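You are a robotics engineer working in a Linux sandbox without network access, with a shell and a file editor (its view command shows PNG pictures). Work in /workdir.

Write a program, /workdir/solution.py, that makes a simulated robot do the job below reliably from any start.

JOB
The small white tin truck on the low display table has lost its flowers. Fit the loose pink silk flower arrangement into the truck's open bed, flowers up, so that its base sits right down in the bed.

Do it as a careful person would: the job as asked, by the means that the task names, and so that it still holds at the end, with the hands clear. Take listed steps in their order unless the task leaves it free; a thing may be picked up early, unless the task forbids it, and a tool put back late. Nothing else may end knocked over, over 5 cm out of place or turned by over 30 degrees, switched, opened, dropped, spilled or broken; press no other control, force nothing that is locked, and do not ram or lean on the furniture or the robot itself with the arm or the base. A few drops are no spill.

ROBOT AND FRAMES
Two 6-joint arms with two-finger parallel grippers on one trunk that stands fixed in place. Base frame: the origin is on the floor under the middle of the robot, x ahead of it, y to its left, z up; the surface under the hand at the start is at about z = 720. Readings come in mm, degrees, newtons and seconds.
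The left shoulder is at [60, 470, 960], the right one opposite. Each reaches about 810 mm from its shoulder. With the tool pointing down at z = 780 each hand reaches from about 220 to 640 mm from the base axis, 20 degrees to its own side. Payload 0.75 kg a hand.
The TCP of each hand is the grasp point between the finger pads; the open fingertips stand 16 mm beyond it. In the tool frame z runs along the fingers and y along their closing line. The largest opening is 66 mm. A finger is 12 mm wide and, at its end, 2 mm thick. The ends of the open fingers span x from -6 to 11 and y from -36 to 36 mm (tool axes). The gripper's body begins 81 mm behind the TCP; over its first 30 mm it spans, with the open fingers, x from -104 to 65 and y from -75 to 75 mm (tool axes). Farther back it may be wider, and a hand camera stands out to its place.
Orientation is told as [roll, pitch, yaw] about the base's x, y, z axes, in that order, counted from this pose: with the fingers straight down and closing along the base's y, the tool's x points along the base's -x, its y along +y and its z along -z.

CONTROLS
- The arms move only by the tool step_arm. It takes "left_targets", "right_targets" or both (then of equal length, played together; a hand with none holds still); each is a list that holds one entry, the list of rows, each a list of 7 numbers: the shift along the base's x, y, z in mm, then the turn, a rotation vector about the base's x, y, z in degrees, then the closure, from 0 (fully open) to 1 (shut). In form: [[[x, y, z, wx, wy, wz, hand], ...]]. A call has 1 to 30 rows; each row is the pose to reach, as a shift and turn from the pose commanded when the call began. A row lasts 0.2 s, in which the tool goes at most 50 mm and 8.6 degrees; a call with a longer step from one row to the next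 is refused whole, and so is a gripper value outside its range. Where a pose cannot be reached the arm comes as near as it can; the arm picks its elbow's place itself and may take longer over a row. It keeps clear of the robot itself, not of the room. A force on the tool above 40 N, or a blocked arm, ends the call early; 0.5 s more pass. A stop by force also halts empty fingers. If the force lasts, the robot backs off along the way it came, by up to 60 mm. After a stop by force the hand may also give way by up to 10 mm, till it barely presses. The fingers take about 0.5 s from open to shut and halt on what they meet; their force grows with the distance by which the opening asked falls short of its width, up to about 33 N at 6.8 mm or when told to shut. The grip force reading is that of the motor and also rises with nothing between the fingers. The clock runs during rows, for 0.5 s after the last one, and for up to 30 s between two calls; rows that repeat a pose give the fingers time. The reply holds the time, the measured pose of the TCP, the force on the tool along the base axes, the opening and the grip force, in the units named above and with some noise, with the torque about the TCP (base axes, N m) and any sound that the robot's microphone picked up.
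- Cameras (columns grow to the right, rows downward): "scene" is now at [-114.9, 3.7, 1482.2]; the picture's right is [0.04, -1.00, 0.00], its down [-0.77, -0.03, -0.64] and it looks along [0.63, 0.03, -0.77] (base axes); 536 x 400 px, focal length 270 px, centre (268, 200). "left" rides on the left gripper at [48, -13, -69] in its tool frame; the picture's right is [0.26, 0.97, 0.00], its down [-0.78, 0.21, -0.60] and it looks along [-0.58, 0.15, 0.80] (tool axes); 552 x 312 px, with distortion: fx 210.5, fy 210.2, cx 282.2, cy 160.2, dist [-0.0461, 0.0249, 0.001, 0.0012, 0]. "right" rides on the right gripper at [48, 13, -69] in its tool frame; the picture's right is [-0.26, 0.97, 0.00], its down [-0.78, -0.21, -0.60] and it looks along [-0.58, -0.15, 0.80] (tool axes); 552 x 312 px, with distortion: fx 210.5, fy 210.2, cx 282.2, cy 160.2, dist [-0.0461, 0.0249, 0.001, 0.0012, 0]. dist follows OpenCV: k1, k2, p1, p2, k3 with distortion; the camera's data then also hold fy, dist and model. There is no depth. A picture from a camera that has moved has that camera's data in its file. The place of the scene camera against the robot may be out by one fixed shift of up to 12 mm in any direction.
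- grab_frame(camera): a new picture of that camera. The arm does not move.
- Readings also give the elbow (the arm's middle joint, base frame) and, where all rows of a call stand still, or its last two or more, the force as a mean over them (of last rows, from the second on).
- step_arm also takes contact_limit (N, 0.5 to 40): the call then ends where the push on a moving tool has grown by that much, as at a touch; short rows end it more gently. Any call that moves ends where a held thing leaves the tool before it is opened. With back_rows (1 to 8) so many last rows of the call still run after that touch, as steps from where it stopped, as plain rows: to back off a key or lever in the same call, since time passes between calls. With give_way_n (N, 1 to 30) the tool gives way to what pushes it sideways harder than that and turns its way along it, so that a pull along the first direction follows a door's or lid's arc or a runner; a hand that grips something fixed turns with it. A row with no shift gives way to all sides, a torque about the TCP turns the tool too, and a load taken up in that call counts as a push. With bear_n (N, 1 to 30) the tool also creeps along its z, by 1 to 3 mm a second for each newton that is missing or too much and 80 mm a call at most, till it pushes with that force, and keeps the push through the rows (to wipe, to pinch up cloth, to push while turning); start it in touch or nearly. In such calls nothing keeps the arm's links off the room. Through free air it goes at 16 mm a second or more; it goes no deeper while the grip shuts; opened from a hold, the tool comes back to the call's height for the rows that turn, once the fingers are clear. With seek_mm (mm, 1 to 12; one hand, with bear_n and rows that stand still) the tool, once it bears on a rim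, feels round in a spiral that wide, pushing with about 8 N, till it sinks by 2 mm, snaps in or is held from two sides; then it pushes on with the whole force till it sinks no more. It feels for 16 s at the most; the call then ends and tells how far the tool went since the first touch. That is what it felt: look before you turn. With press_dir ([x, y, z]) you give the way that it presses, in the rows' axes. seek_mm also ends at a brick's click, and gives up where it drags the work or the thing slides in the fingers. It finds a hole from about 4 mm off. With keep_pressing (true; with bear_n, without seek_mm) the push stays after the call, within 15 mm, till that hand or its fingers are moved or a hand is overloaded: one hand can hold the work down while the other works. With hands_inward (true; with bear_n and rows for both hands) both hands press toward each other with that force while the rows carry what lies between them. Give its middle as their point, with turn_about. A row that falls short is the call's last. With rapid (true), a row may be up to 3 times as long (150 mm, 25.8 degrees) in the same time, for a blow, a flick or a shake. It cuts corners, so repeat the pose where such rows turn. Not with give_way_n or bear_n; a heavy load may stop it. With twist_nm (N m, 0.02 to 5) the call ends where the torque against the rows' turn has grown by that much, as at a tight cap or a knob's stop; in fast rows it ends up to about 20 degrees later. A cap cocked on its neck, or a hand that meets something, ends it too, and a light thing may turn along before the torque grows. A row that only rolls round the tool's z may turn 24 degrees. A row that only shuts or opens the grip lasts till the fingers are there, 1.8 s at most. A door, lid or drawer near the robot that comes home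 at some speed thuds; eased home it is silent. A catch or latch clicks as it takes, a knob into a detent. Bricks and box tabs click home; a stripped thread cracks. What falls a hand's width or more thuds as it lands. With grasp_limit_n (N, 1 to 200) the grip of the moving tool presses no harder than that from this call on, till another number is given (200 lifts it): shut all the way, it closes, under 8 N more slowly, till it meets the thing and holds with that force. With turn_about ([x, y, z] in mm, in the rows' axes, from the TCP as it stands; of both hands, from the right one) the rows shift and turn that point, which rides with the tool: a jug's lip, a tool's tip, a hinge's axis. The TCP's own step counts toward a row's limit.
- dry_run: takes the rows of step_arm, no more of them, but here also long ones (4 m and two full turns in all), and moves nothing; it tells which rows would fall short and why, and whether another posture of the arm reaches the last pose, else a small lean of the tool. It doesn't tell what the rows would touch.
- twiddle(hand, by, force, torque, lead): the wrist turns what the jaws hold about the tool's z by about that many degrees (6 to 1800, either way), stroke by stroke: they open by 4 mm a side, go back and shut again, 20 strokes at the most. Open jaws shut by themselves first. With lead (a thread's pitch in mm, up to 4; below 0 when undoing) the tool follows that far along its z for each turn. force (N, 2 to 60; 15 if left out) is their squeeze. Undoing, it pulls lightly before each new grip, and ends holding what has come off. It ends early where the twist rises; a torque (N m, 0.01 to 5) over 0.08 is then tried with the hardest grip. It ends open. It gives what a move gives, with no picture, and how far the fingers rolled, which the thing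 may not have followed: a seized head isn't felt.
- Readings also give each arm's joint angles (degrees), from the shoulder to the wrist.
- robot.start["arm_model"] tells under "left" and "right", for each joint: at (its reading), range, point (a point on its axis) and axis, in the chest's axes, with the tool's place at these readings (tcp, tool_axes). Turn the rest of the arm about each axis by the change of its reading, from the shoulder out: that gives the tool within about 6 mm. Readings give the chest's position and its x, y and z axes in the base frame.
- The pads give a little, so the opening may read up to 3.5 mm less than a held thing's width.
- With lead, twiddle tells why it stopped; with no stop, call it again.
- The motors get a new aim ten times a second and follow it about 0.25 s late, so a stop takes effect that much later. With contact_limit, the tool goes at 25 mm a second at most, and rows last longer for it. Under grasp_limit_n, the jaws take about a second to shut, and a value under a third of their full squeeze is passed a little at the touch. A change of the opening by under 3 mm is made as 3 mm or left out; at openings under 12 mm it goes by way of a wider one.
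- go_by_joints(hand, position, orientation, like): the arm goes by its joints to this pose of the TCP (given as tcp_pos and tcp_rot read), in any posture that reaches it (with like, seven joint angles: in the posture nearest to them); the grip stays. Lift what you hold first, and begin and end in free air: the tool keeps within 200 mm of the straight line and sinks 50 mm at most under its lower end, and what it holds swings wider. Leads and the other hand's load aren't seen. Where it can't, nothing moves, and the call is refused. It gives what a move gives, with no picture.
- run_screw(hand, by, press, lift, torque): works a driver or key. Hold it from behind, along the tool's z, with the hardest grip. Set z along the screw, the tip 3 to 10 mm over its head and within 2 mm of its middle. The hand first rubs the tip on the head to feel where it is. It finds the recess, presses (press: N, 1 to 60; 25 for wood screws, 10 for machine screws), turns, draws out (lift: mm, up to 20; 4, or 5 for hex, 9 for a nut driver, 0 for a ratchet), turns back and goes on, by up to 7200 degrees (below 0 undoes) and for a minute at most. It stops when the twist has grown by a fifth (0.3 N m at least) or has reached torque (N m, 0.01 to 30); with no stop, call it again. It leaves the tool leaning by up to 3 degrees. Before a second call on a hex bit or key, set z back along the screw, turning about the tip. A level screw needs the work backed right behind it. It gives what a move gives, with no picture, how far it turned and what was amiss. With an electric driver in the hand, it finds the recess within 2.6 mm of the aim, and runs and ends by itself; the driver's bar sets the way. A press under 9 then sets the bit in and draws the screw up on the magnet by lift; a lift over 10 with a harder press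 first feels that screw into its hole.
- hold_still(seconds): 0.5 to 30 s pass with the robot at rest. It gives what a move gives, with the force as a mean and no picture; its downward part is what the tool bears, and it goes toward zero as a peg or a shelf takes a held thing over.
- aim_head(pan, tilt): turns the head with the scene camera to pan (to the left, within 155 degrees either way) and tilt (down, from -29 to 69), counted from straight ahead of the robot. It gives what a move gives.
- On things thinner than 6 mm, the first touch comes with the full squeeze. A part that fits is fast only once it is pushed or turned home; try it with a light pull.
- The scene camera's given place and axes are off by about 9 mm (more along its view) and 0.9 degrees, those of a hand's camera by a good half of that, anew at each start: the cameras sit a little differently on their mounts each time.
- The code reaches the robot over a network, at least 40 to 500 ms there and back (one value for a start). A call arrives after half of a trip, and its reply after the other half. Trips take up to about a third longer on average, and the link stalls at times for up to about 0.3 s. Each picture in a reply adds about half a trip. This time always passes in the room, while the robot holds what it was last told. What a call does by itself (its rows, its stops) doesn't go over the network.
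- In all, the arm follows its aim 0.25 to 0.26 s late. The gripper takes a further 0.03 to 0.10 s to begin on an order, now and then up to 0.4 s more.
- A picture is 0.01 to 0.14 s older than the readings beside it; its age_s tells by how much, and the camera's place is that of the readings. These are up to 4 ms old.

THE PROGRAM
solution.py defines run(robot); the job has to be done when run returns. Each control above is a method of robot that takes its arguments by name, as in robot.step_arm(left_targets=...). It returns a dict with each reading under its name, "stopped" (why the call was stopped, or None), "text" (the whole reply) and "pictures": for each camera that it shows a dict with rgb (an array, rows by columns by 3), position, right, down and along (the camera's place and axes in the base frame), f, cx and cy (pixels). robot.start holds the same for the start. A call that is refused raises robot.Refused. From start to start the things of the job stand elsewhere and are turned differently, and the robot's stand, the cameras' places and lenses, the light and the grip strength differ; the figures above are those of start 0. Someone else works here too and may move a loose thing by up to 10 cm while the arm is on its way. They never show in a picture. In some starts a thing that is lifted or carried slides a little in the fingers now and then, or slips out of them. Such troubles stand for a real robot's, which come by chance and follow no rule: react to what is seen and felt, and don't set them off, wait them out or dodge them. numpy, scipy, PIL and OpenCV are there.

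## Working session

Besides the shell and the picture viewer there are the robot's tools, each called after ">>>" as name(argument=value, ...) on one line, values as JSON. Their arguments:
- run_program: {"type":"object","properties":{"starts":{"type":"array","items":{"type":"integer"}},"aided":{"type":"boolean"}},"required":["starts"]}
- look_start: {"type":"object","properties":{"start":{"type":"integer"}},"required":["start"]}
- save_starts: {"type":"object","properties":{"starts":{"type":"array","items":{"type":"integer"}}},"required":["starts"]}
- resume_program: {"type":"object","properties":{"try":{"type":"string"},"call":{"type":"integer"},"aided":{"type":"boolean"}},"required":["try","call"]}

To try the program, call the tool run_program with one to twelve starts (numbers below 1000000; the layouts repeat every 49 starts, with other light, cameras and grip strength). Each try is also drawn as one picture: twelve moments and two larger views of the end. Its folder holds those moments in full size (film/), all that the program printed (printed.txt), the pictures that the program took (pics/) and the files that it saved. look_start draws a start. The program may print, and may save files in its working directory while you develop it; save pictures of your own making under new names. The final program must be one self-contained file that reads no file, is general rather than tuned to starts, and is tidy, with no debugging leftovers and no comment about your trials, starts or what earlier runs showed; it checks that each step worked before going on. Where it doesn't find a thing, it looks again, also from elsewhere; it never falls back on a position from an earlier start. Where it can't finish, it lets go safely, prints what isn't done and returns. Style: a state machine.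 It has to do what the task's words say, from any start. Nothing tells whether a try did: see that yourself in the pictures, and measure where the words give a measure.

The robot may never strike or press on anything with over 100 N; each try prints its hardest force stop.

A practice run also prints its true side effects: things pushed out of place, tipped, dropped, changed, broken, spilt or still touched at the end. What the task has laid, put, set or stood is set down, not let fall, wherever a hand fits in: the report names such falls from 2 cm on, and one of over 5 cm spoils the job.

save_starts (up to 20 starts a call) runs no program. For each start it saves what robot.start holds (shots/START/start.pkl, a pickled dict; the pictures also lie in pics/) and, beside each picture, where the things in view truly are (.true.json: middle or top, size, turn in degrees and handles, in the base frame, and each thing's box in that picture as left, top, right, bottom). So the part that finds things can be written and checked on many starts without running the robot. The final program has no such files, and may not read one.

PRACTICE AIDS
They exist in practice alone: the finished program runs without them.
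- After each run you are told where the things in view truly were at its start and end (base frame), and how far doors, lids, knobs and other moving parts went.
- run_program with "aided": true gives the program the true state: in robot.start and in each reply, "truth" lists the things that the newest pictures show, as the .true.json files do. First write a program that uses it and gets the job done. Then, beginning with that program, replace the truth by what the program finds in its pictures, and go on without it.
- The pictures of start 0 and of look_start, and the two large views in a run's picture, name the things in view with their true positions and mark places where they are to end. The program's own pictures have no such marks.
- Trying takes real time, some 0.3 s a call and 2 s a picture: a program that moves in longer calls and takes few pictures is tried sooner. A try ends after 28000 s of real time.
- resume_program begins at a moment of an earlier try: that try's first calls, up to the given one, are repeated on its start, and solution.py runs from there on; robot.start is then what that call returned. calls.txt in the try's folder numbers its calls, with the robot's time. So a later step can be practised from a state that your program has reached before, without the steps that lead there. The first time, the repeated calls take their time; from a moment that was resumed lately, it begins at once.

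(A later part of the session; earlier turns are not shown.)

View /tmp/a.png

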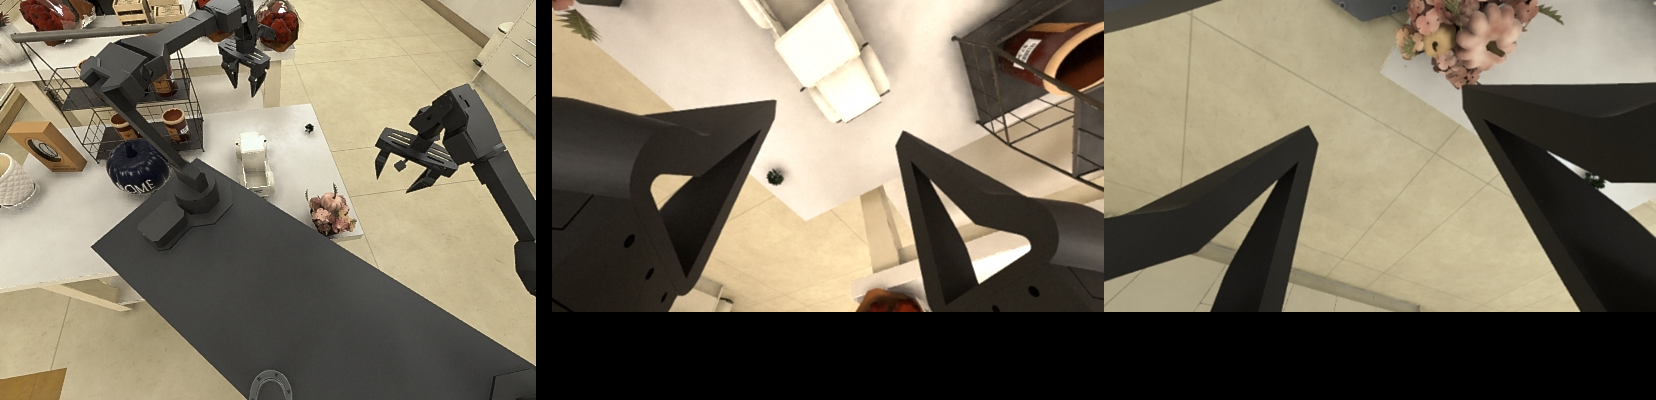

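View /tmp/b.png

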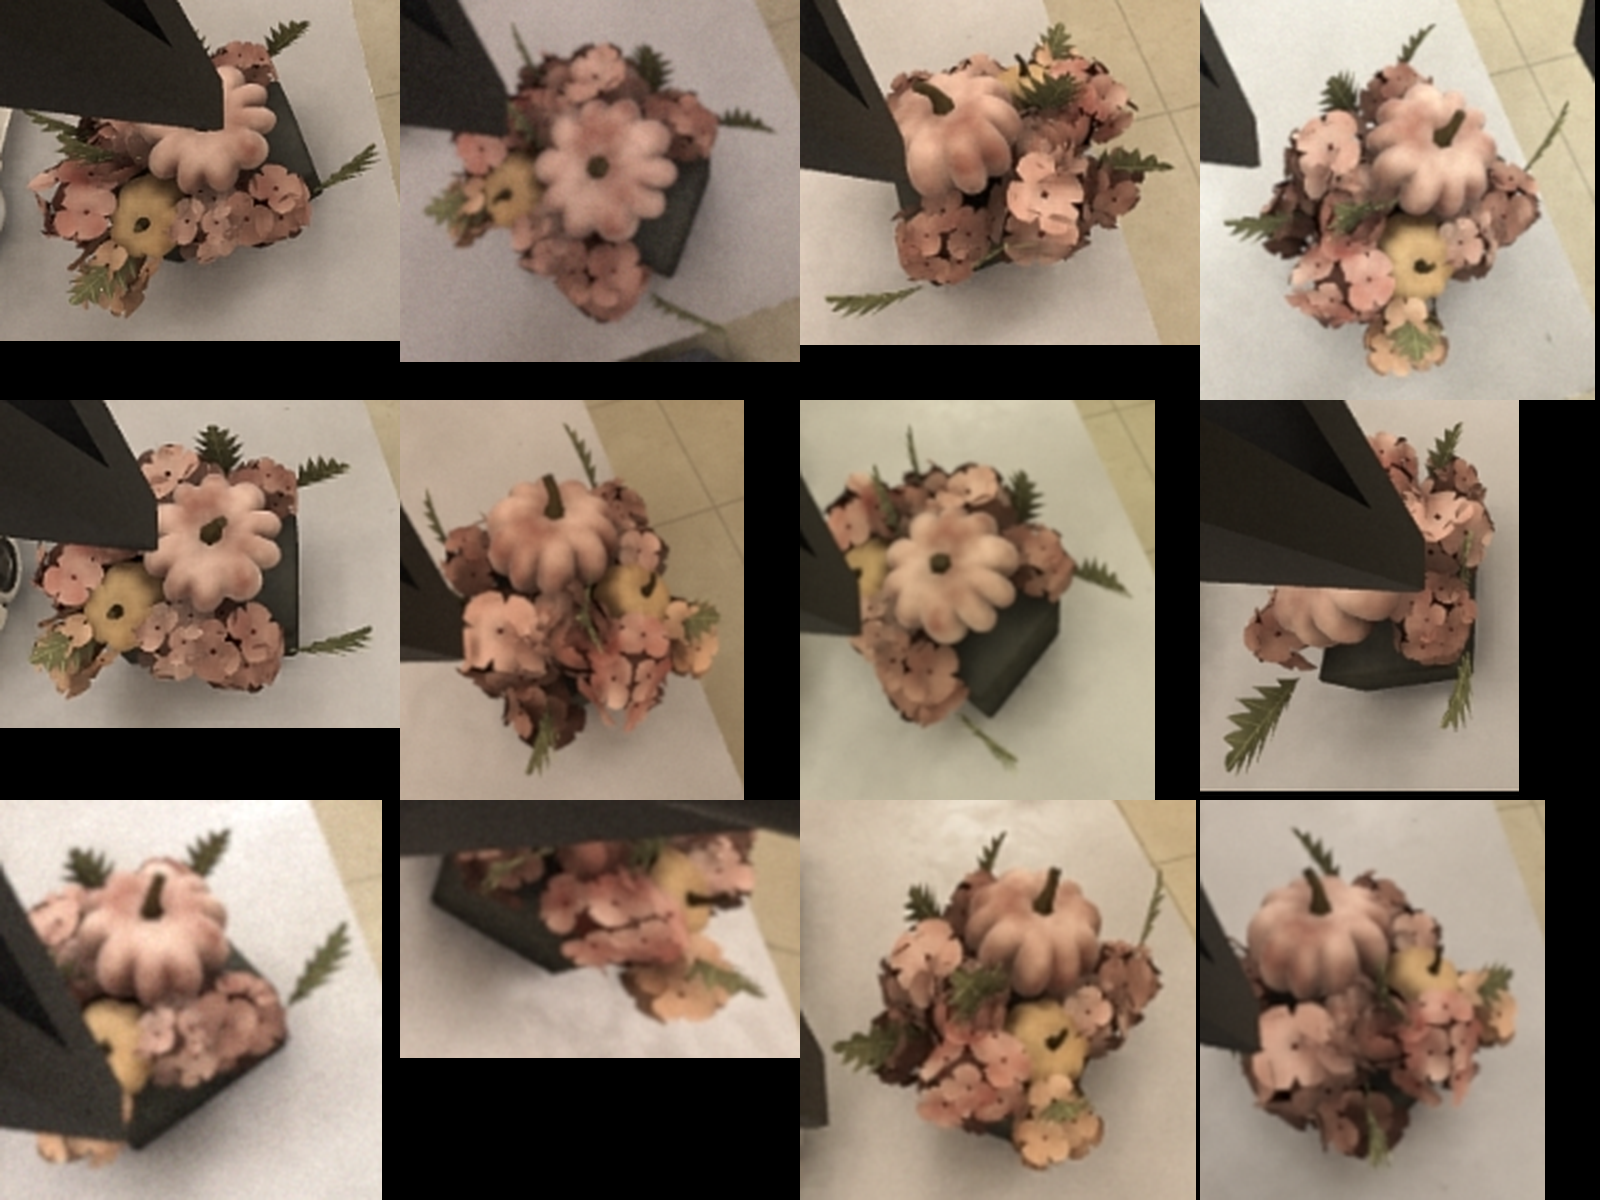

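```bash
mkdir -p /workdir/dev && cd /workdir && cat > dev/base.py <<'E'
import numpy as np, pickle, cv2
from scipy.spatial.transform import Rotation as Rot
R0=np.diag([-1.,1.,-1.])
def rot_of(rpy): return Rot.from_euler('xyz',rpy,degrees=True).as_matrix()@R0
def rpy_of(R): return Rot.from_matrix(R@R0).as_euler('xyz',degrees=True)
def Rz(a): return Rot.from_euler('z',a,degrees=True).as_matrix()
def Ry(a): return Rot.from_euler('y',a,degrees=True).as_matrix()
def Rx(a): return Rot.from_euler('x',a,degrees=True).as_matrix()
class Bot:
    def __init__(s,robot):
        s.r=robot; s.last=robot.start; s.grip={'left':0.,'right':0.}; s.log=[]
    def pose(s,h): return np.array(s.last[h+'_tcp_pos']),rot_of(s.last[h+'_tcp_rot'])
    def rows(s,h,p,R,step=35,turn=7,hold=1):
        p0,R0_=s.pose(h)
        d=np.array(p)-p0; w=Rot.from_matrix(R@R0_.T).as_rotvec(degrees=True)
        n=int(max(1,np.ceil(np.linalg.norm(d)/step),np.ceil(np.linalg.norm(w)/turn)))
        return [[*map(float,d*k/n),*map(float,w*k/n),s.grip[h]] for k in list(range(1,n+1))+[n]*hold]
    def dry(s,h,p,R):
        return s.r.dry_run(**{h+'_targets':[s.rows(h,p,R,200,30,0)]})
    def goto(s,h,p,R,step=35,turn=7,**kw):
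        rows=s.rows(h,p,R,step,turn)
        while len(rows)>30:
            s.last=s.r.step_arm(**{h+'_targets':[rows[:28]]},**kw)
            rows=s.rows(h,p,R,step,turn)
        s.last=s.r.step_arm(**{h+'_targets':[rows]},**kw)
        return s.last
    def rel(s,h,d,w=(0,0,0),n=1,hold=1,**kw):
        d=np.array(d,float);w=np.array(w,float)
        rows=[[*map(float,d*k/n),*map(float,w*k/n),s.grip[h]] for k in list(range(1,n+1))+[n]*hold]
        s.last=s.r.step_arm(**{h+'_targets':[rows]},**kw)
        return s.last
    def snap(s,cam,tag=''):
        r=s.r.grab_frame(camera=cam)
        s.log.append(dict(tag=tag,cam=cam,pic=r['pictures'][cam],truth=r.get('truth'),read={k:v for k,v in s.last.items() if k not in('pictures','text','arm_model','truth')}))
        return r
    def save(s): pickle.dump(s.log,open('log.pkl','wb'))
def truth(r,name):
    for t in r['truth']:
        if name in t['name']: return t
E
cat > dev/e1.py <<'E'
def run(robot):
    b=Bot(robot)
    print(robot.start['truth'])
    F=np.array(truth(robot.start,'flower arr')['centre'])
    r=b.goto('left',[300,330,1080],R0)
    print(r['text'], r.keys(), list(r.get('pictures',{})))
    r=robot.aim_head(pan=-5,tilt=55); print(r['text'])
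    r=b.snap('scene'); print(r['text'],r.keys())
    h='right'
    for yaw in [0,45,90,135,90,0,-45,-90]:
        for tilt,dist in [(0,200),(30,190)]:
            R=Rz(yaw)@Ry(-tilt)@R0
            look=R@np.array([-0.33,-0.1,0.94])
            cam=F-look*(dist+40)
            p=cam-R@np.array([48,13,-69.])
            d=b.dry(h,p,R); print(yaw,tilt,p.round(),d['text'][:300])
            r=b.goto(h,p,R)
            print('  ->',r['stopped'],r[h+'_tcp_pos'],r[h+'_tcp_rot'],r[h+'_ft_force'],r[h+'_joint angles'])
            b.snap(h,f'{yaw},{tilt}')
    b.save()
E
cat dev/base.py dev/e1.py > solution.py
```

```text
(no output)
```

>>> run_program(starts=[4], aided=true)

```text
start 4: the program ran to its end; ended at 44 s after 51 calls; force stops 0; side effects: none; picture: runs/005_start4/film.png
truly, at the start (base frame, mm): small silk flower arrangement middle [412.0, -213.0, 793.0], turned -19.0 degrees; third top-shelf truck bed top [467.0, 50.0, 751.0], turned 0.0 degrees; third top-shelf truck rear wheels middle [458.0, 50.0, 747.0], turned to 0.0 degrees (shut 0.0, open 360.0); small tin truck middle [555.0, 50.0, 804.0], turned 0.0 degrees; boxwood sprig middle [747.0, -227.0, 740.0], turned 0.0 degrees
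truly, at the end (base frame, mm): small silk flower arrangement middle [412.0, -213.0, 793.0], turned -19.0 degrees; third top-shelf truck bed top [467.0, 50.0, 751.0], turned 0.0 degrees; small tin truck middle [555.0, 50.0, 804.0], turned 0.0 degrees; navy ceramic pumpkin middle [578.0, 468.0, 814.0], turned -93.0 degrees
truly, parts that move: third top-shelf truck rear wheels turns from 0 (shut) to 360 (open) degrees: 0 at the start, 0 to 0 on the way, 0 at the end; third top-shelf truck front wheels turns from 0 (shut) to 360 (open) degrees: 0 at the start, 0 to 0 on the way, 0 at the end
 -0.7, 0.1] [3.8, 1.7, 6.3] [39.8, 13.4, 0.0, 92.6, -0.3, 73.4, 39.8]
0 30 [ 314. -203.  907.] every row is in reach
  -> None [313.5, -204.2, 898.3] [-1.4, -29.5, 0.4] [8.3, 11.7, -2.1] [60.1, 2.9, 0.0, 125.0, -38.6, 44.4, 86.4]
45 0 [ 382. -227.  950.] every row is in reach
  -> None [378.7, -226.7, 953.8] [1.6, 0.1, 44.3] [-13.4, -8.9, -4.1] [36.6, 11.0, 0.0, 96.4, 1.6, 72.9, -8.3]
45 30 [ 336. -275.  907.] every row is in reach
  -> None [336.9, -273.4, 903.8] [0.3, -29.4, 45.3] [10.2, 8.7, -1.3] [31.2, -9.4, 0.0, 138.1, 17.9, 23.7, -28.8]
90 0 [ 401. -244.  950.] every row is in reach
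  -> None [401.1, -246.8, 951.9] [0.2, -1.1, 89.6] [-13.9, -8.7, -5.1] [32.7, 11.9, 0.0, 95.6, 1.1, 72.1, -57.3]
90 30 [ 402. -311.  907.] every row is in reach
  -> None [402.4, -307.1, 905.0] [0.2, -29.8, 90.2] [10.6, 2.9, 1.3] [10.5, 8.3, 0.0, 116.2, 36.2, 55.8, -100.7]
135 0 [ 426. -243.  950.] every row is in reach
  -> None [425.6, -246.7, 951.0] [-0.4, -0.7, 134.9] [-13.7, -9.0, -3.9] [31.1, 15.8, 0.0, 90.0, 0.8, 73.9, -104.2]
135 30 [ 474. -289.  907.] every row is in reach
  -> None [473.3, -287.1, 907.0] [0.2, -30.0, 134.9] [-19.3, -3.3, -0.4] [13.1, 33.2, 0.0, 76.0, 25.0, 88.1, -126.6]
90 0 [ 401. -244.  950.] every row is in reach
  -> None [405.5, -244.4, 939.4] [0.9, 1.2, 90.4] [11.6, 6.2, -2.9] [33.4, 14.6, 0.0, 94.0, -0.5, 72.8, -56.9]
90 30 [ 402. -311.  907.] every row is in reach
  -> None [399.9, -309.3, 912.1] [0.1, -30.5, 89.4] [14.3, 2.8, -1.1] [10.0, 6.8, 0.0, 116.9, 36.7, 56.3, -100.4]
0 0 [ 381. -202.  950.] every row is in reach
  -> None [380.0, -205.2, 954.8] [-2.0, 0.1, 0.9] [-12.0, -10.7, -3.6] [40.3, 14.2, 0.0, 91.6, -1.5, 75.5, 39.7]
0 30 [ 314. -203.  907.] every row is in reach
  -> None [316.6, -201.9, 900.7] [-1.3, -29.7, 0.2] [8.1, 11.4, -1.6] [59.9, 3.2, 0.0, 124.2, -38.5, 44.8, 86.0]
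-45 0 [ 398. -183.  950.] every row is in reach
  -> None [393.0, -183.1, 953.7] [0.9, -1.0, -44.9] [-13.8, -11.2, -3.7] [41.2, 17.3, 0.0, 87.3, -0.9, 74.5, 86.2]
-45 30 [ 350. -137.  907.] every row is in reach
  -> None [352.4, -138.8, 907.7] [0.1, -29.9, -45.3] [-7.4, -16.3, -1.4] [61.1, 26.0, 0.0, 88.1, -29.5, 76.8, 115.9]
-90 0 [ 423. -182.  950.] every row is in reach
  -> None [420.8, -179.6, 932.2] [-1.5, -2.1, -89.6] [-2.4, -0.8, -8.6] [39.1, 25.1, 0.0, 79.3, -0.6, 78.0, 128.9]
-90 30 [ 422. -115.  907.] every row is in reach
  -> None [425.5, -116.1, 921.6] [2.0, -28.7, -90.6] [-20.1, -27.2, -5.3] [51.3, 53.1, 0.0, 36.1, -20.3, 111.6, 137.4]
```

```bash
cd /workdir/runs/005_start4; ls . pics film | head -120; head -c 3500 printed.txt; cat calls.txt | head
```

```text
.:
calls.txt
film
film.png
log.pkl
pics
printed.txt
solution.py

film:
00_0s.png
01_4s.png
02_11s.png
03_11s.png
04_16s.png
05_21s.png
06_26s.png
07_32s.png
08_37s.png
09_37s.png
10_42s.png
11_44s.png

pics:
000_left.json
000_left.png
000_right.json
000_right.png
000_scene.json
000_scene.png
003_scene.json
003_scene.png
006_right.json
006_right.png
009_right.json
009_right.png
013_right.json
013_right.png
016_right.json
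016_right.png
019_right.json
019_right.png
023_right.json
023_right.png
026_right.json
026_right.png
030_right.json
030_right.png
033_right.json
033_right.png
037_right.json
037_right.png
041_right.json
041_right.png
044_right.json
044_right.png
047_right.json
047_right.png
051_right.json
051_right.png
054_right.json
054_right.png
058_right.json
058_right.png
[{'name': 'small silk flower arrangement', 'centre': [412.0, -213.0, 793.0], 'size': [183.0, 140.0, 146.0], 'yaw': -19.0, 'tilt': 0, 'foot_top_z': [720.0, 866.0]}, {'name': 'third top-shelf truck bed', 'top': [467.0, 50.0, 751.0], 'size': [113.0, 79.0], 'yaw': 0.0}, {'name': 'third top-shelf truck rear wheels', 'centre': [458.0, 50.0, 747.0], 'moves': 'turns', 'axis': [0.0, 1.0, 0.0], 'pivot': [458.0, 50.0, 747.0], 'now': 0.0, 'shut_open': [0.0, 360.0]}, {'name': 'small tin truck', 'centre': [555.0, 50.0, 804.0], 'size': [296.0, 127.0, 122.0], 'yaw': 0.0, 'tilt': 0, 'foot_top_z': [743.0, 866.0]}, {'name': 'boxwood sprig', 'centre': [747.0, -227.0, 740.0], 'size': [48.0, 45.0, 39.0], 'yaw': 0.0, 'tilt': 0, 'foot_top_z': [720.0, 759.0]}]
time_s: 2.5
left_tcp_pos: [302.8, 328.0, 1082.7]
left_tcp_rot: [-0.3, 0.4, 0.1]
left_ft_force: [12.4, -8.6, 5.4]
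left_moment: [-0.09, -0.37, 0.04]
left_finger_gap: 65.9
left_grip_force: 0.1
left_joint angles: [30.0, -14.5, 0.0, 101.3, 0.5, 93.5, 30.2]
left_elbow: [45.1, 479.0, 1265.0]
right_tcp_pos: [444.2, -327.3, 1028.1]
right_tcp_rot: [-0.2, 0.5, 0.1]
right_ft_force: [-0.8, -0.6, -0.8]
right_moment: [0.12, -0.11, -0.01]
right_finger_gap: 65.9
right_grip_force: 0.1
right_joint angles: [20.4, 10.3, 0.0, 82.8, 0.0, 87.5, 20.3]
right_elbow: [165.0, -431.0, 1244.0]
left joints allow a turn about the tool's z of: [200.0, -140.0]
chest position: [0.0, 0.1, 960.1]
chest axes: [[1.0, 0.0, 0.0], [0.0, 1.0, 0.0], [0.0, 0.0, 1.0]]
head pan, tilt: [-9.4, 53.7] dict_keys(['stopped', 'text', 'time_s', 'left_tcp_pos', 'left_tcp_rot', 'left_ft_force', 'left_moment', 'left_finger_gap', 'left_grip_force', 'left_joint angles', 'left_elbow', 'right_tcp_pos', 'right_tcp_rot', 'right_ft_force', 'right_moment', 'right_finger_gap', 'right_grip_force', 'right_joint angles', 'right_elbow', "left joints allow a turn about the tool's z of", 'chest position', 'chest axes', 'head pan, tilt', 'truth', 'pictures']) []
time_s: 3.7
left_tcp_pos: [302.5, 328.2, 1082.5]
left_tcp_rot: [-0.3, 0.4, 0.2]
left_ft_force: [11.2, -9.2, 6.3]
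left_moment: [-0.07, -0.35, 0.04]
left_finger_gap: 65.9
left_grip_force: 0.1
left_joint angles: [30.0, -14.6, 0.0, 101.3, 0.5, 93.5, 30.1]
left_elbow: [45.1, 479.0, 1265.0]
right_tcp_pos: [444.2, -327.3, 1028.1]
right_tcp_rot: [-0.2, 0.6, 0.1]
right_ft_force: [-0.1, -1.2, 0.0]
right_moment: [0.07, -0.04, -0.02]
right_finger_gap: 65.9
right_grip_force: 0.2
right_joint angles: [20.4, 10.3, 0.0, 82.8, 0.0, 87.5, 20.3]
right_elbow: [165.0, -431.0, 1244.0]
chest position: [0.0, 0.1, 960.1]
chest axes: [[1.0, 0.0, 0.0], [0.0, 1.0, 0.0], [0.0, 0.0, 1.0]]
head pan, tilt: [-4.9, 55.0]
taken dict_keys(['stopped', 'text', 'taken', 'truth', 'pictures'])
0 0 [ 381. -202.  950.] every row is in reach
  -> None [381.5, -203.0, 956.0] [0.2, -0.7, 0.1] [3.8, 1.7, 6.3] [39.8, 13.4, 0.0, 92.6, -0.3, 73.4, 39.8]
0 30 [ 314. -203.  907.] every row is in reach
  -> None [313.5, -204.2, 898.3] [-1.4, -29.5, 0.4] [8.3, 11.7, -2.1] [60.1, 2.9, 0.0, 125.0, -38.6, 44.4, 86.4]
45 0 [ 382. -227.  950.] every row is in reach
  -> None [378.7, -226.7, 953.8] [1.6, 0.1, 44.3] [-13.4, -8.9, -4.1] [36.6, 11.0, 0.0, 96.4, 1.6, 72.9, -8.3]
45 30 [ 336. -275.  907.] every row is in reach
  -> None [336.9, -273.4, 903.8] [0.3, -29.4, 45.3] [10.2, 8.7, -1.3] [31.2, -9.4, 0.0, 138.1, 17.9, 23.7, -28.8]
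90 0 [ 401. -244.  950.] every row is in reach
  -> None [401.1, -246.8, 951.9] [0.2, -1.1, 89.6] [-13.9, -8.7, -5.1] [32.7, 11.9, 0.0, 95.6, 1.1, 721 2.5 s step_arm
2 3.7 s aim_head
3 3.8 s grab_frame
4 4.1 s dry_run
5 5.9 s step_arm
6 6.0 s grab_frame
7 6.2 s dry_run
8 8.1 s step_arm
9 8.2 s grab_frame
10 8.5 s dry_run
```

View /workdir/runs/005_start4/film.png

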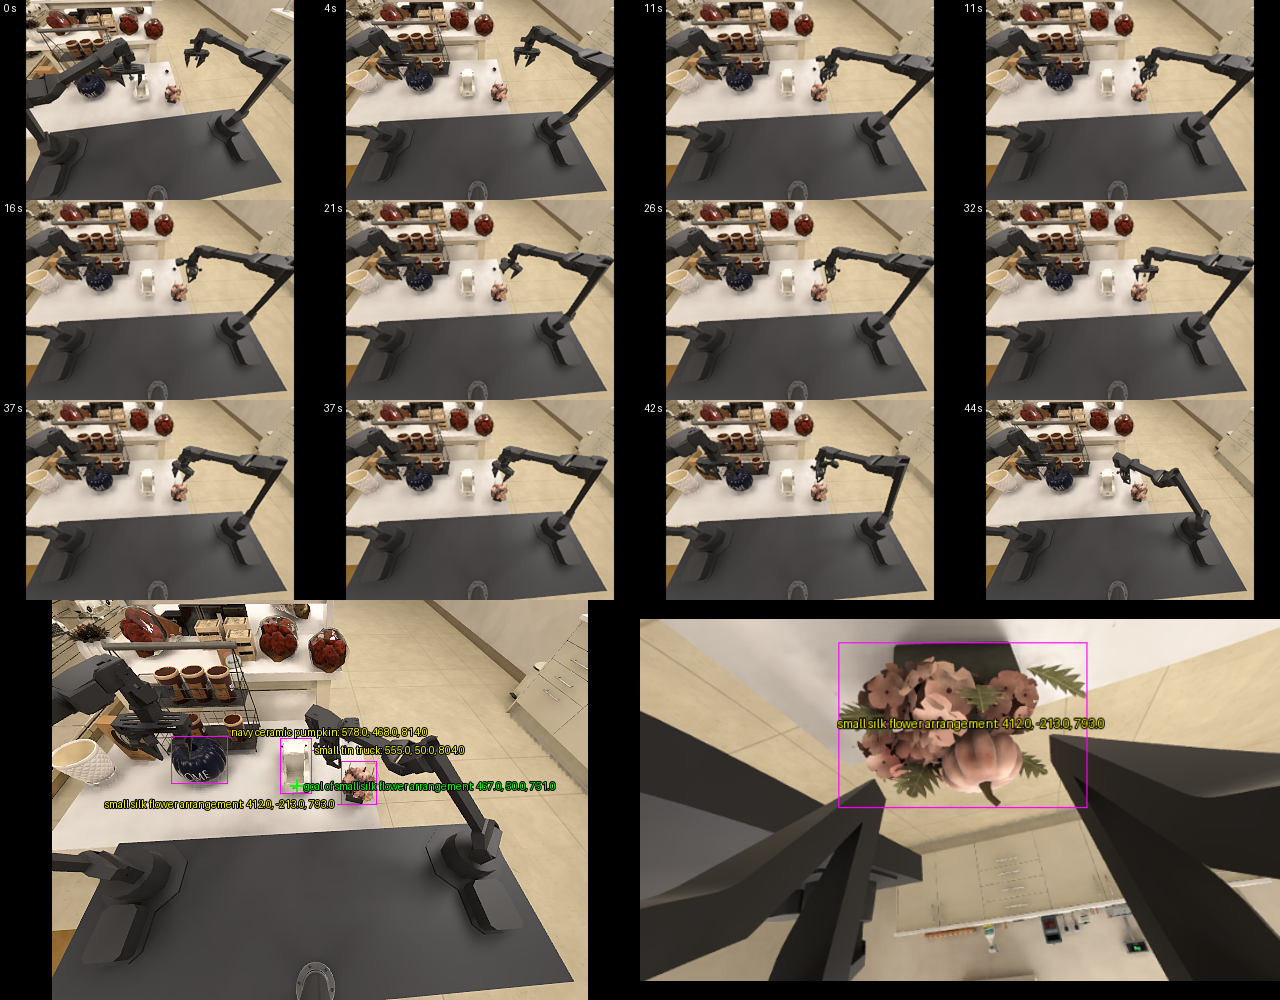

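```bash
cd /workdir; cat > dev/mont.py <<'E'
import sys,pickle,numpy as np,cv2
def mont(ims,cols,out,tags=None):
    h=max(i.shape[0] for i in ims);w=max(i.shape[1] for i in ims)
    rows=(len(ims)+cols-1)//cols
    W=np.zeros((rows*h,cols*w,3),np.uint8)
    for k,i in enumerate(ims):
        i=np.ascontiguousarray(i)
        if i.ndim==2: i=np.dstack([i]*3)
        if tags: cv2.putText(i,str(tags[k]),(4,16),0,0.55,(0,255,255),2)
        W[k//cols*h:k//cols*h+i.shape[0],k%cols*w:k%cols*w+i.shape[1]]=i
    cv2.imwrite(out,W[:,:,::-1])
if __name__=='__main__':
    L=pickle.load(open(sys.argv[1]+'/log.pkl','rb'))
    idx=[i for i,l in enumerate(L) if l['cam']!='scene']
    if len(sys.argv)>2: idx=eval(sys.argv[2])
    mont([L[i]['pic']['rgb'][::-1,::-1].copy() for i in idx],int(sys.argv[3]) if len(sys.argv)>3 else 4,'/tmp/a.png',[f"{i} {L[i]['tag']}" for i in idx])
E
python3 dev/mont.py runs/005_start4
```

```text
(no output)
```

View /tmp/a.png

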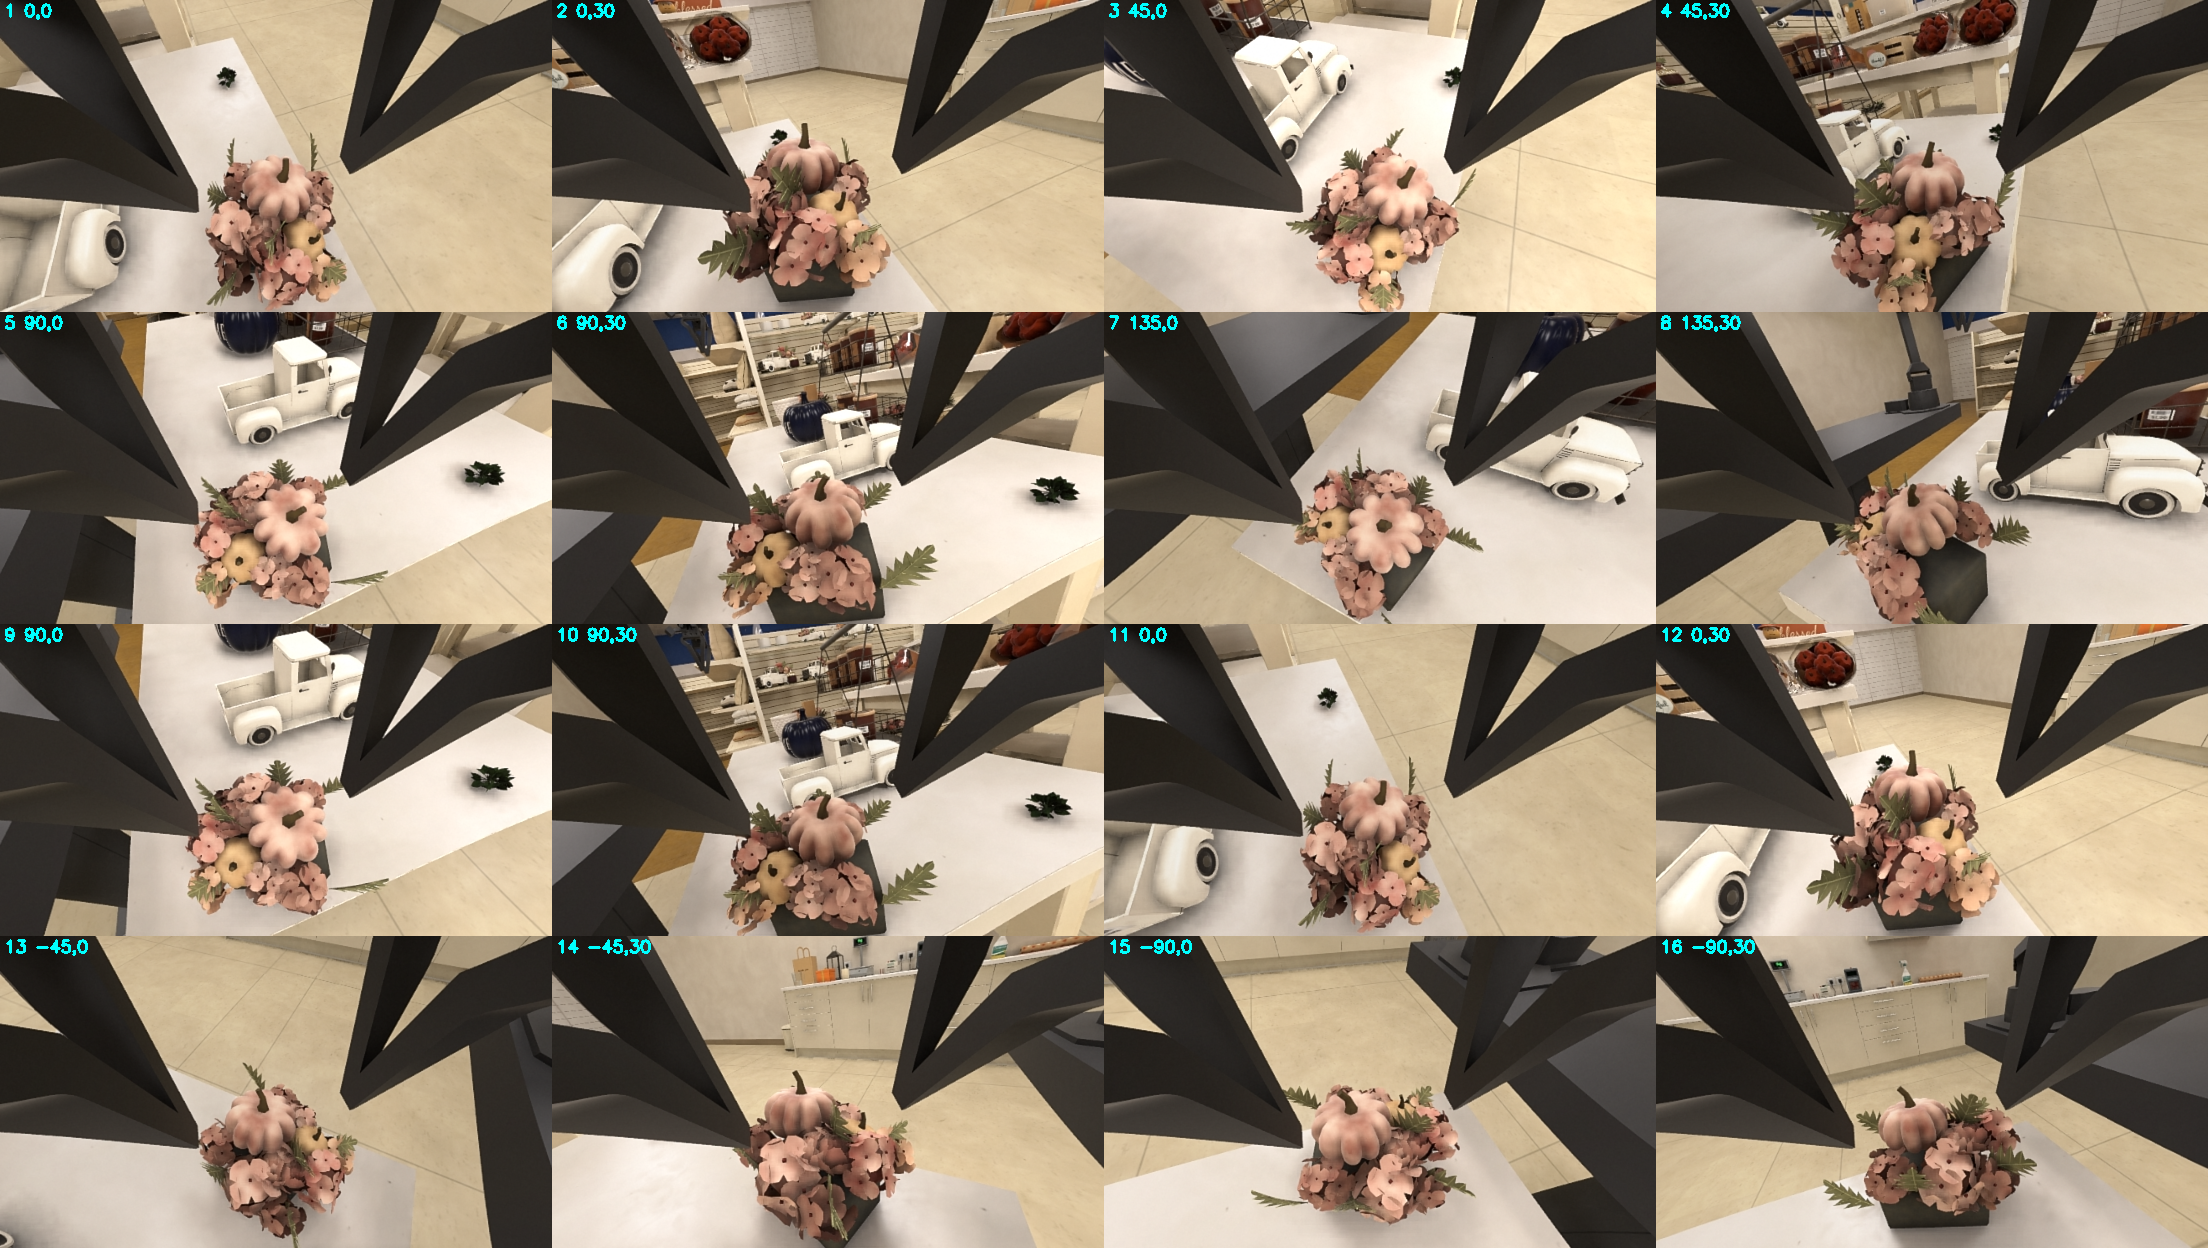

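```bash
cd /workdir; python3 -c "import torch" ; pip list 2>/dev/null | head -40; which gcc g++ cc; cat > dev/e2.py <<'E'
def view(b,h,target,yaw,tilt,dist,tag):
    sy=1 if h=='right' else -1
    R=Rz(yaw)@Ry(-tilt)@R0
    look=R@np.array([-0.33,-0.1*sy,0.94])
    cam=np.array(target)-look*dist
    p=cam-R@np.array([48,13*sy,-69.])
    d=b.dry(h,p,R)
    if 'every row' not in d['text']:
        print('skip',tag,yaw,tilt,d['text'][:150]); return
    r=b.goto(h,p,R)
    if r['stopped']: print(r['stopped'])
    b.snap(h,f'{tag} {yaw},{tilt}')
def run(robot):
    b=Bot(robot)
    F=np.array(truth(robot.start,'flower arr')['centre'])
    r=b.goto('left',[300,330,1080],R0)
    h='right'
    b.goto(h,F+[0,0,220],Rz(-60)@R0)
    for yaw in range(-120,211,15): view(b,h,F,yaw,0,205,'F')
    for yaw in range(210,-121,-15): view(b,h,F,yaw,-20,215,'F')
    for yaw in range(-120,211,15): view(b,h,F,yaw,22,215,'F')
    for yaw in range(165,-61,-15): view(b,h,F+[0,0,-10],yaw,45,220,'F')
    b.goto(h,F+[0,0,220],Rz(0)@R0)
    b.save()
E
cat dev/base.py dev/e2.py > solution.py
```

```text
Traceback (most recent call last):
  File "<string>", line 1, in <module>
    import torch
ModuleNotFoundError: No module named 'torch'
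which: no gcc in (/usr/local/sbin:/usr/local/bin:/usr/sbin:/usr/bin:/sbin:/bin)
which: no g++ in (/usr/local/sbin:/usr/local/bin:/usr/sbin:/usr/bin:/sbin:/bin)
which: no cc in (/usr/local/sbin:/usr/local/bin:/usr/sbin:/usr/bin:/sbin:/bin)
```

>>> run_program(starts=[4], aided=true)

```text
start 4: the program ran to its end; ended at 149 s after 242 calls; force stops 0; side effects: none; picture: runs/006_start4/film.png
truly, at the start (base frame, mm): small silk flower arrangement middle [412.0, -213.0, 793.0], turned -19.0 degrees; third top-shelf truck bed top [467.0, 50.0, 751.0], turned 0.0 degrees; third top-shelf truck rear wheels middle [458.0, 50.0, 747.0], turned to 0.0 degrees (shut 0.0, open 360.0); small tin truck middle [555.0, 50.0, 804.0], turned 0.0 degrees; boxwood sprig middle [747.0, -227.0, 740.0], turned 0.0 degrees
truly, at the end (base frame, mm): small silk flower arrangement middle [412.0, -213.0, 793.0], turned -19.0 degrees; third top-shelf truck bed top [467.0, 50.0, 751.0], turned 0.0 degrees; navy ceramic pumpkin middle [578.0, 468.0, 814.0], turned -93.0 degrees; small tin truck middle [555.0, 50.0, 804.0], turned 0.0 degrees; boxwood sprig middle [747.0, -227.0, 740.0], turned 0.0 degrees
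truly, parts that move: third top-shelf truck rear wheels turns from 0 (shut) to 360 (open) degrees: 0 at the start, 0 to 0 on the way, 0 at the end; third top-shelf truck front wheels turns from 0 (shut) to 360 (open) degrees: 0 at the start, 0 to 0 on the way, 0 at the end
skip F 165 45 right hand would fall short: row 1, 2 (row 1: joint 5 at its end (1 is at the shoulder); short by 20.0 mm and 11.0 degrees; no clear posture reaches t
skip F 30 45 right hand would fall short: row 1 (row 1: joint 4, 6 at its end (1 is at the shoulder); short by 14.0 mm and 7.0 degrees; another posture of the arm 
skip F 15 45 right hand would fall short: row 1 (row 1: joint 4, 6 at its end (1 is at the shoulder); short by 44.0 mm and 22.0 degrees; another posture of the arm
skip F 0 45 right hand would fall short: row 1, 2 (row 1: joint 4, 6 at its end (1 is at the shoulder); short by 28.0 mm and 14.0 degrees; another posture of the 
skip F -15 45 right hand would fall short: row 1, 2 (row 1: joint 4, 6 at its end (1 is at the shoulder); short by 42.0 mm and 22.0 degrees; another posture of the 
skip F -30 45 right hand would fall short: row 1, 2, 3 (row 1: joint 4, 6 at its end (1 is at the shoulder); short by 32.0 mm and 17.0 degrees; another posture of t
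skip F -45 45 right hand would fall short: row 1, 2, 3 (row 1: joint 6 at its end (1 is at the shoulder); short by 42.0 mm and 23.0 degrees; another posture of the 
skip F -60 45 right hand would fall short: row 1, 2, 3, 4 (row 1: joint 6 at its end (1 is at the shoulder); short by 34.0 mm and 20.0 degrees; another posture of t
```

```bash
cd /workdir; cat > /tmp/v.py <<'E'
import sys; sys.path.insert(0,'dev')
from mont import *
L=pickle.load(open('runs/006_start4/log.pkl','rb'))
print(len(L)); print([ (i,l['tag']) for i,l in enumerate(L)][60:])
print(L[0]['truth'])
idx=[46,50,54,58,62,66,68]+list(range(69,len(L)))[::2]
mont([cv2.resize(L[i]['pic']['rgb'][::-1,::-1][100:,150:420],None,fx=2,fy=2,interpolation=cv2.INTER_CUBIC) for i in idx],4,'/tmp/a.png',[f"{i} {L[i]['tag']}" for i in idx])
E
python3 /tmp/v.py
```

```text
77
[(60, 'F 90,22'), (61, 'F 105,22'), (62, 'F 120,22'), (63, 'F 135,22'), (64, 'F 150,22'), (65, 'F 165,22'), (66, 'F 180,22'), (67, 'F 195,22'), (68, 'F 210,22'), (69, 'F 150,45'), (70, 'F 135,45'), (71, 'F 120,45'), (72, 'F 105,45'), (73, 'F 90,45'), (74, 'F 75,45'), (75, 'F 60,45'), (76, 'F 45,45')]
[{'name': 'small silk flower arrangement', 'centre': [412.0, -213.0, 793.0], 'size': [183.0, 140.0, 146.0], 'yaw': -19.0, 'tilt': 0, 'foot_top_z': [720.0, 866.0]}, {'name': 'third top-shelf truck bed', 'top': [467.0, 50.0, 751.0], 'size': [113.0, 79.0], 'yaw': 0.0}, {'name': 'small tin truck', 'centre': [555.0, 50.0, 804.0], 'size': [296.0, 127.0, 122.0], 'yaw': 0.0, 'tilt': 0, 'foot_top_z': [743.0, 866.0]}, {'name': 'boxwood sprig', 'centre': [747.0, -227.0, 740.0], 'size': [48.0, 45.0, 39.0], 'yaw': 0.0, 'tilt': 0, 'foot_top_z': [720.0, 759.0]}, {'name': 'navy ceramic pumpkin', 'centre': [578.0, 468.0, 814.0], 'size': [214.0, 214.0, 188.0], 'yaw': -93.0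, 'tilt': 0, 'foot_top_z': [720.0, 908.0]}]
```

View /tmp/a.png

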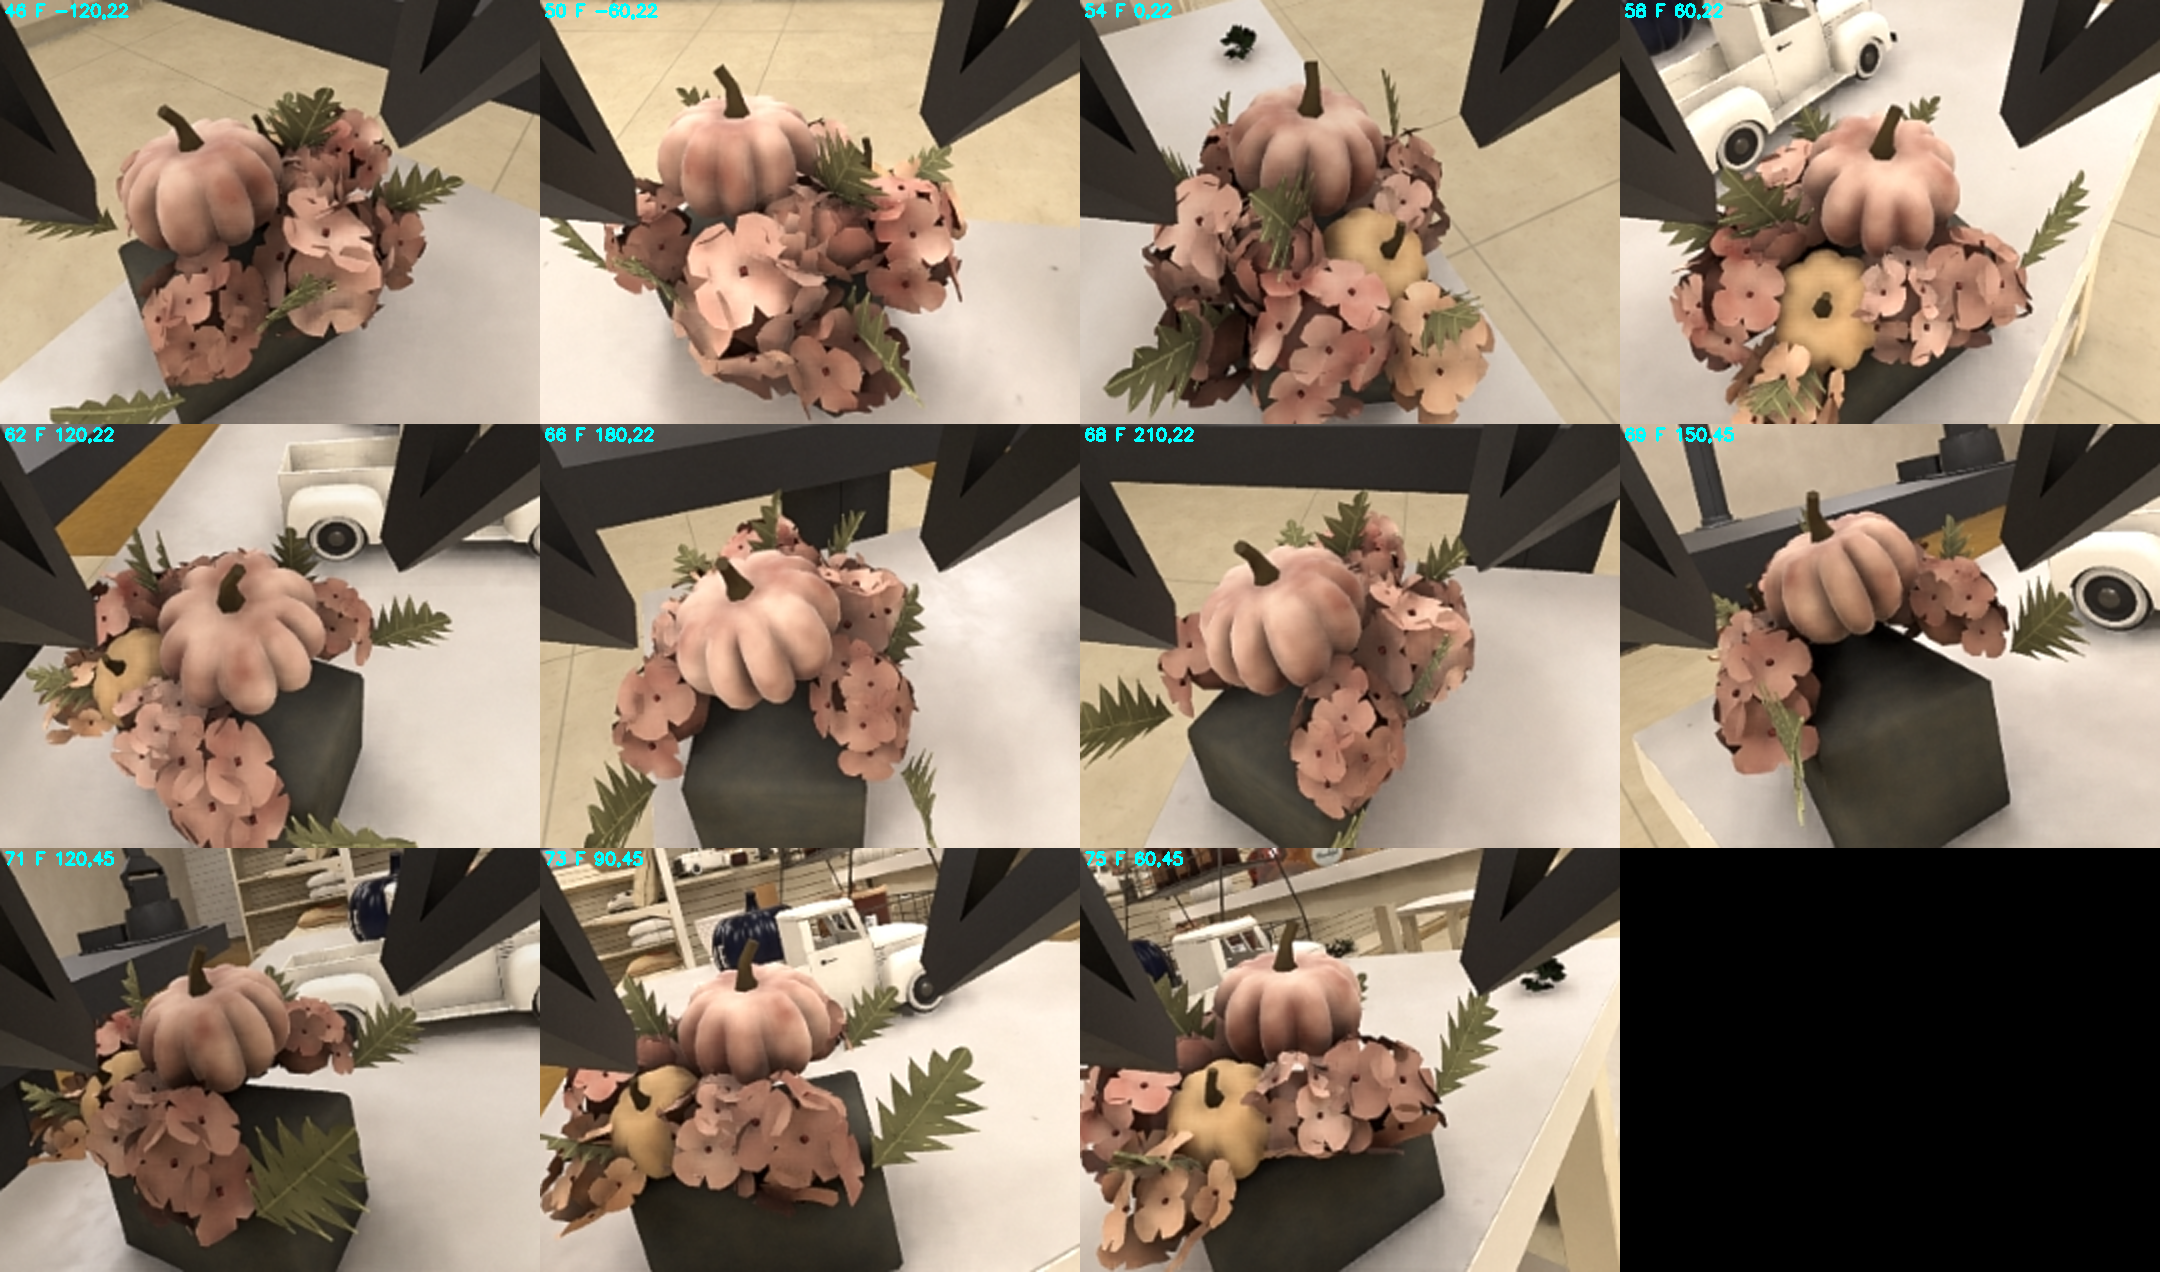

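```bash
cd /workdir; cat > dev/e3.py <<'E'
def view(b,h,target,yaw,tilt,dist,tag):
    sy=1 if h=='right' else -1
    R=Rz(yaw)@Ry(-tilt)@R0
    look=R@np.array([-0.33,-0.1*sy,0.94])
    cam=np.array(target)-look*dist
    p=cam-R@np.array([48,13*sy,-69.])
    if p[2]<905: print('low',yaw,tilt,p); return
    d=b.dry(h,p,R)
    if 'every row' not in d['text']:
        print('skip',tag,yaw,tilt,d['text'][:50]); return
    r=b.goto(h,p,R)
    if r['stopped']: print(r['stopped'])
    b.snap(h,f'{tag} {yaw},{tilt}')
def run(robot):
    b=Bot(robot)
    T=np.array(truth(robot.start,'truck bed')['top'])+[30,0,40]
    r=b.goto('left',[250,450,1120],R0)
    h='right'
    b.goto(h,T+[0,0,220],Rz(0)@R0)
    for yaw in range(-100,181,20): view(b,h,T,yaw,0,250,'T')
    for yaw in range(180,-81,-20): view(b,h,T,yaw,25,270,'T')
    for yaw in range(-20,141,20): view(b,h,T,yaw,42,350,'T')
    for yaw in range(120,-81,-40): view(b,h,T,yaw,-15,260,'T')
    b.goto(h,T+[-100,-300,260],Rz(0)@R0)
    b.snap('scene')
    b.save()
E
cat dev/base.py dev/e3.py > solution.py
```

```text
(no output)
```

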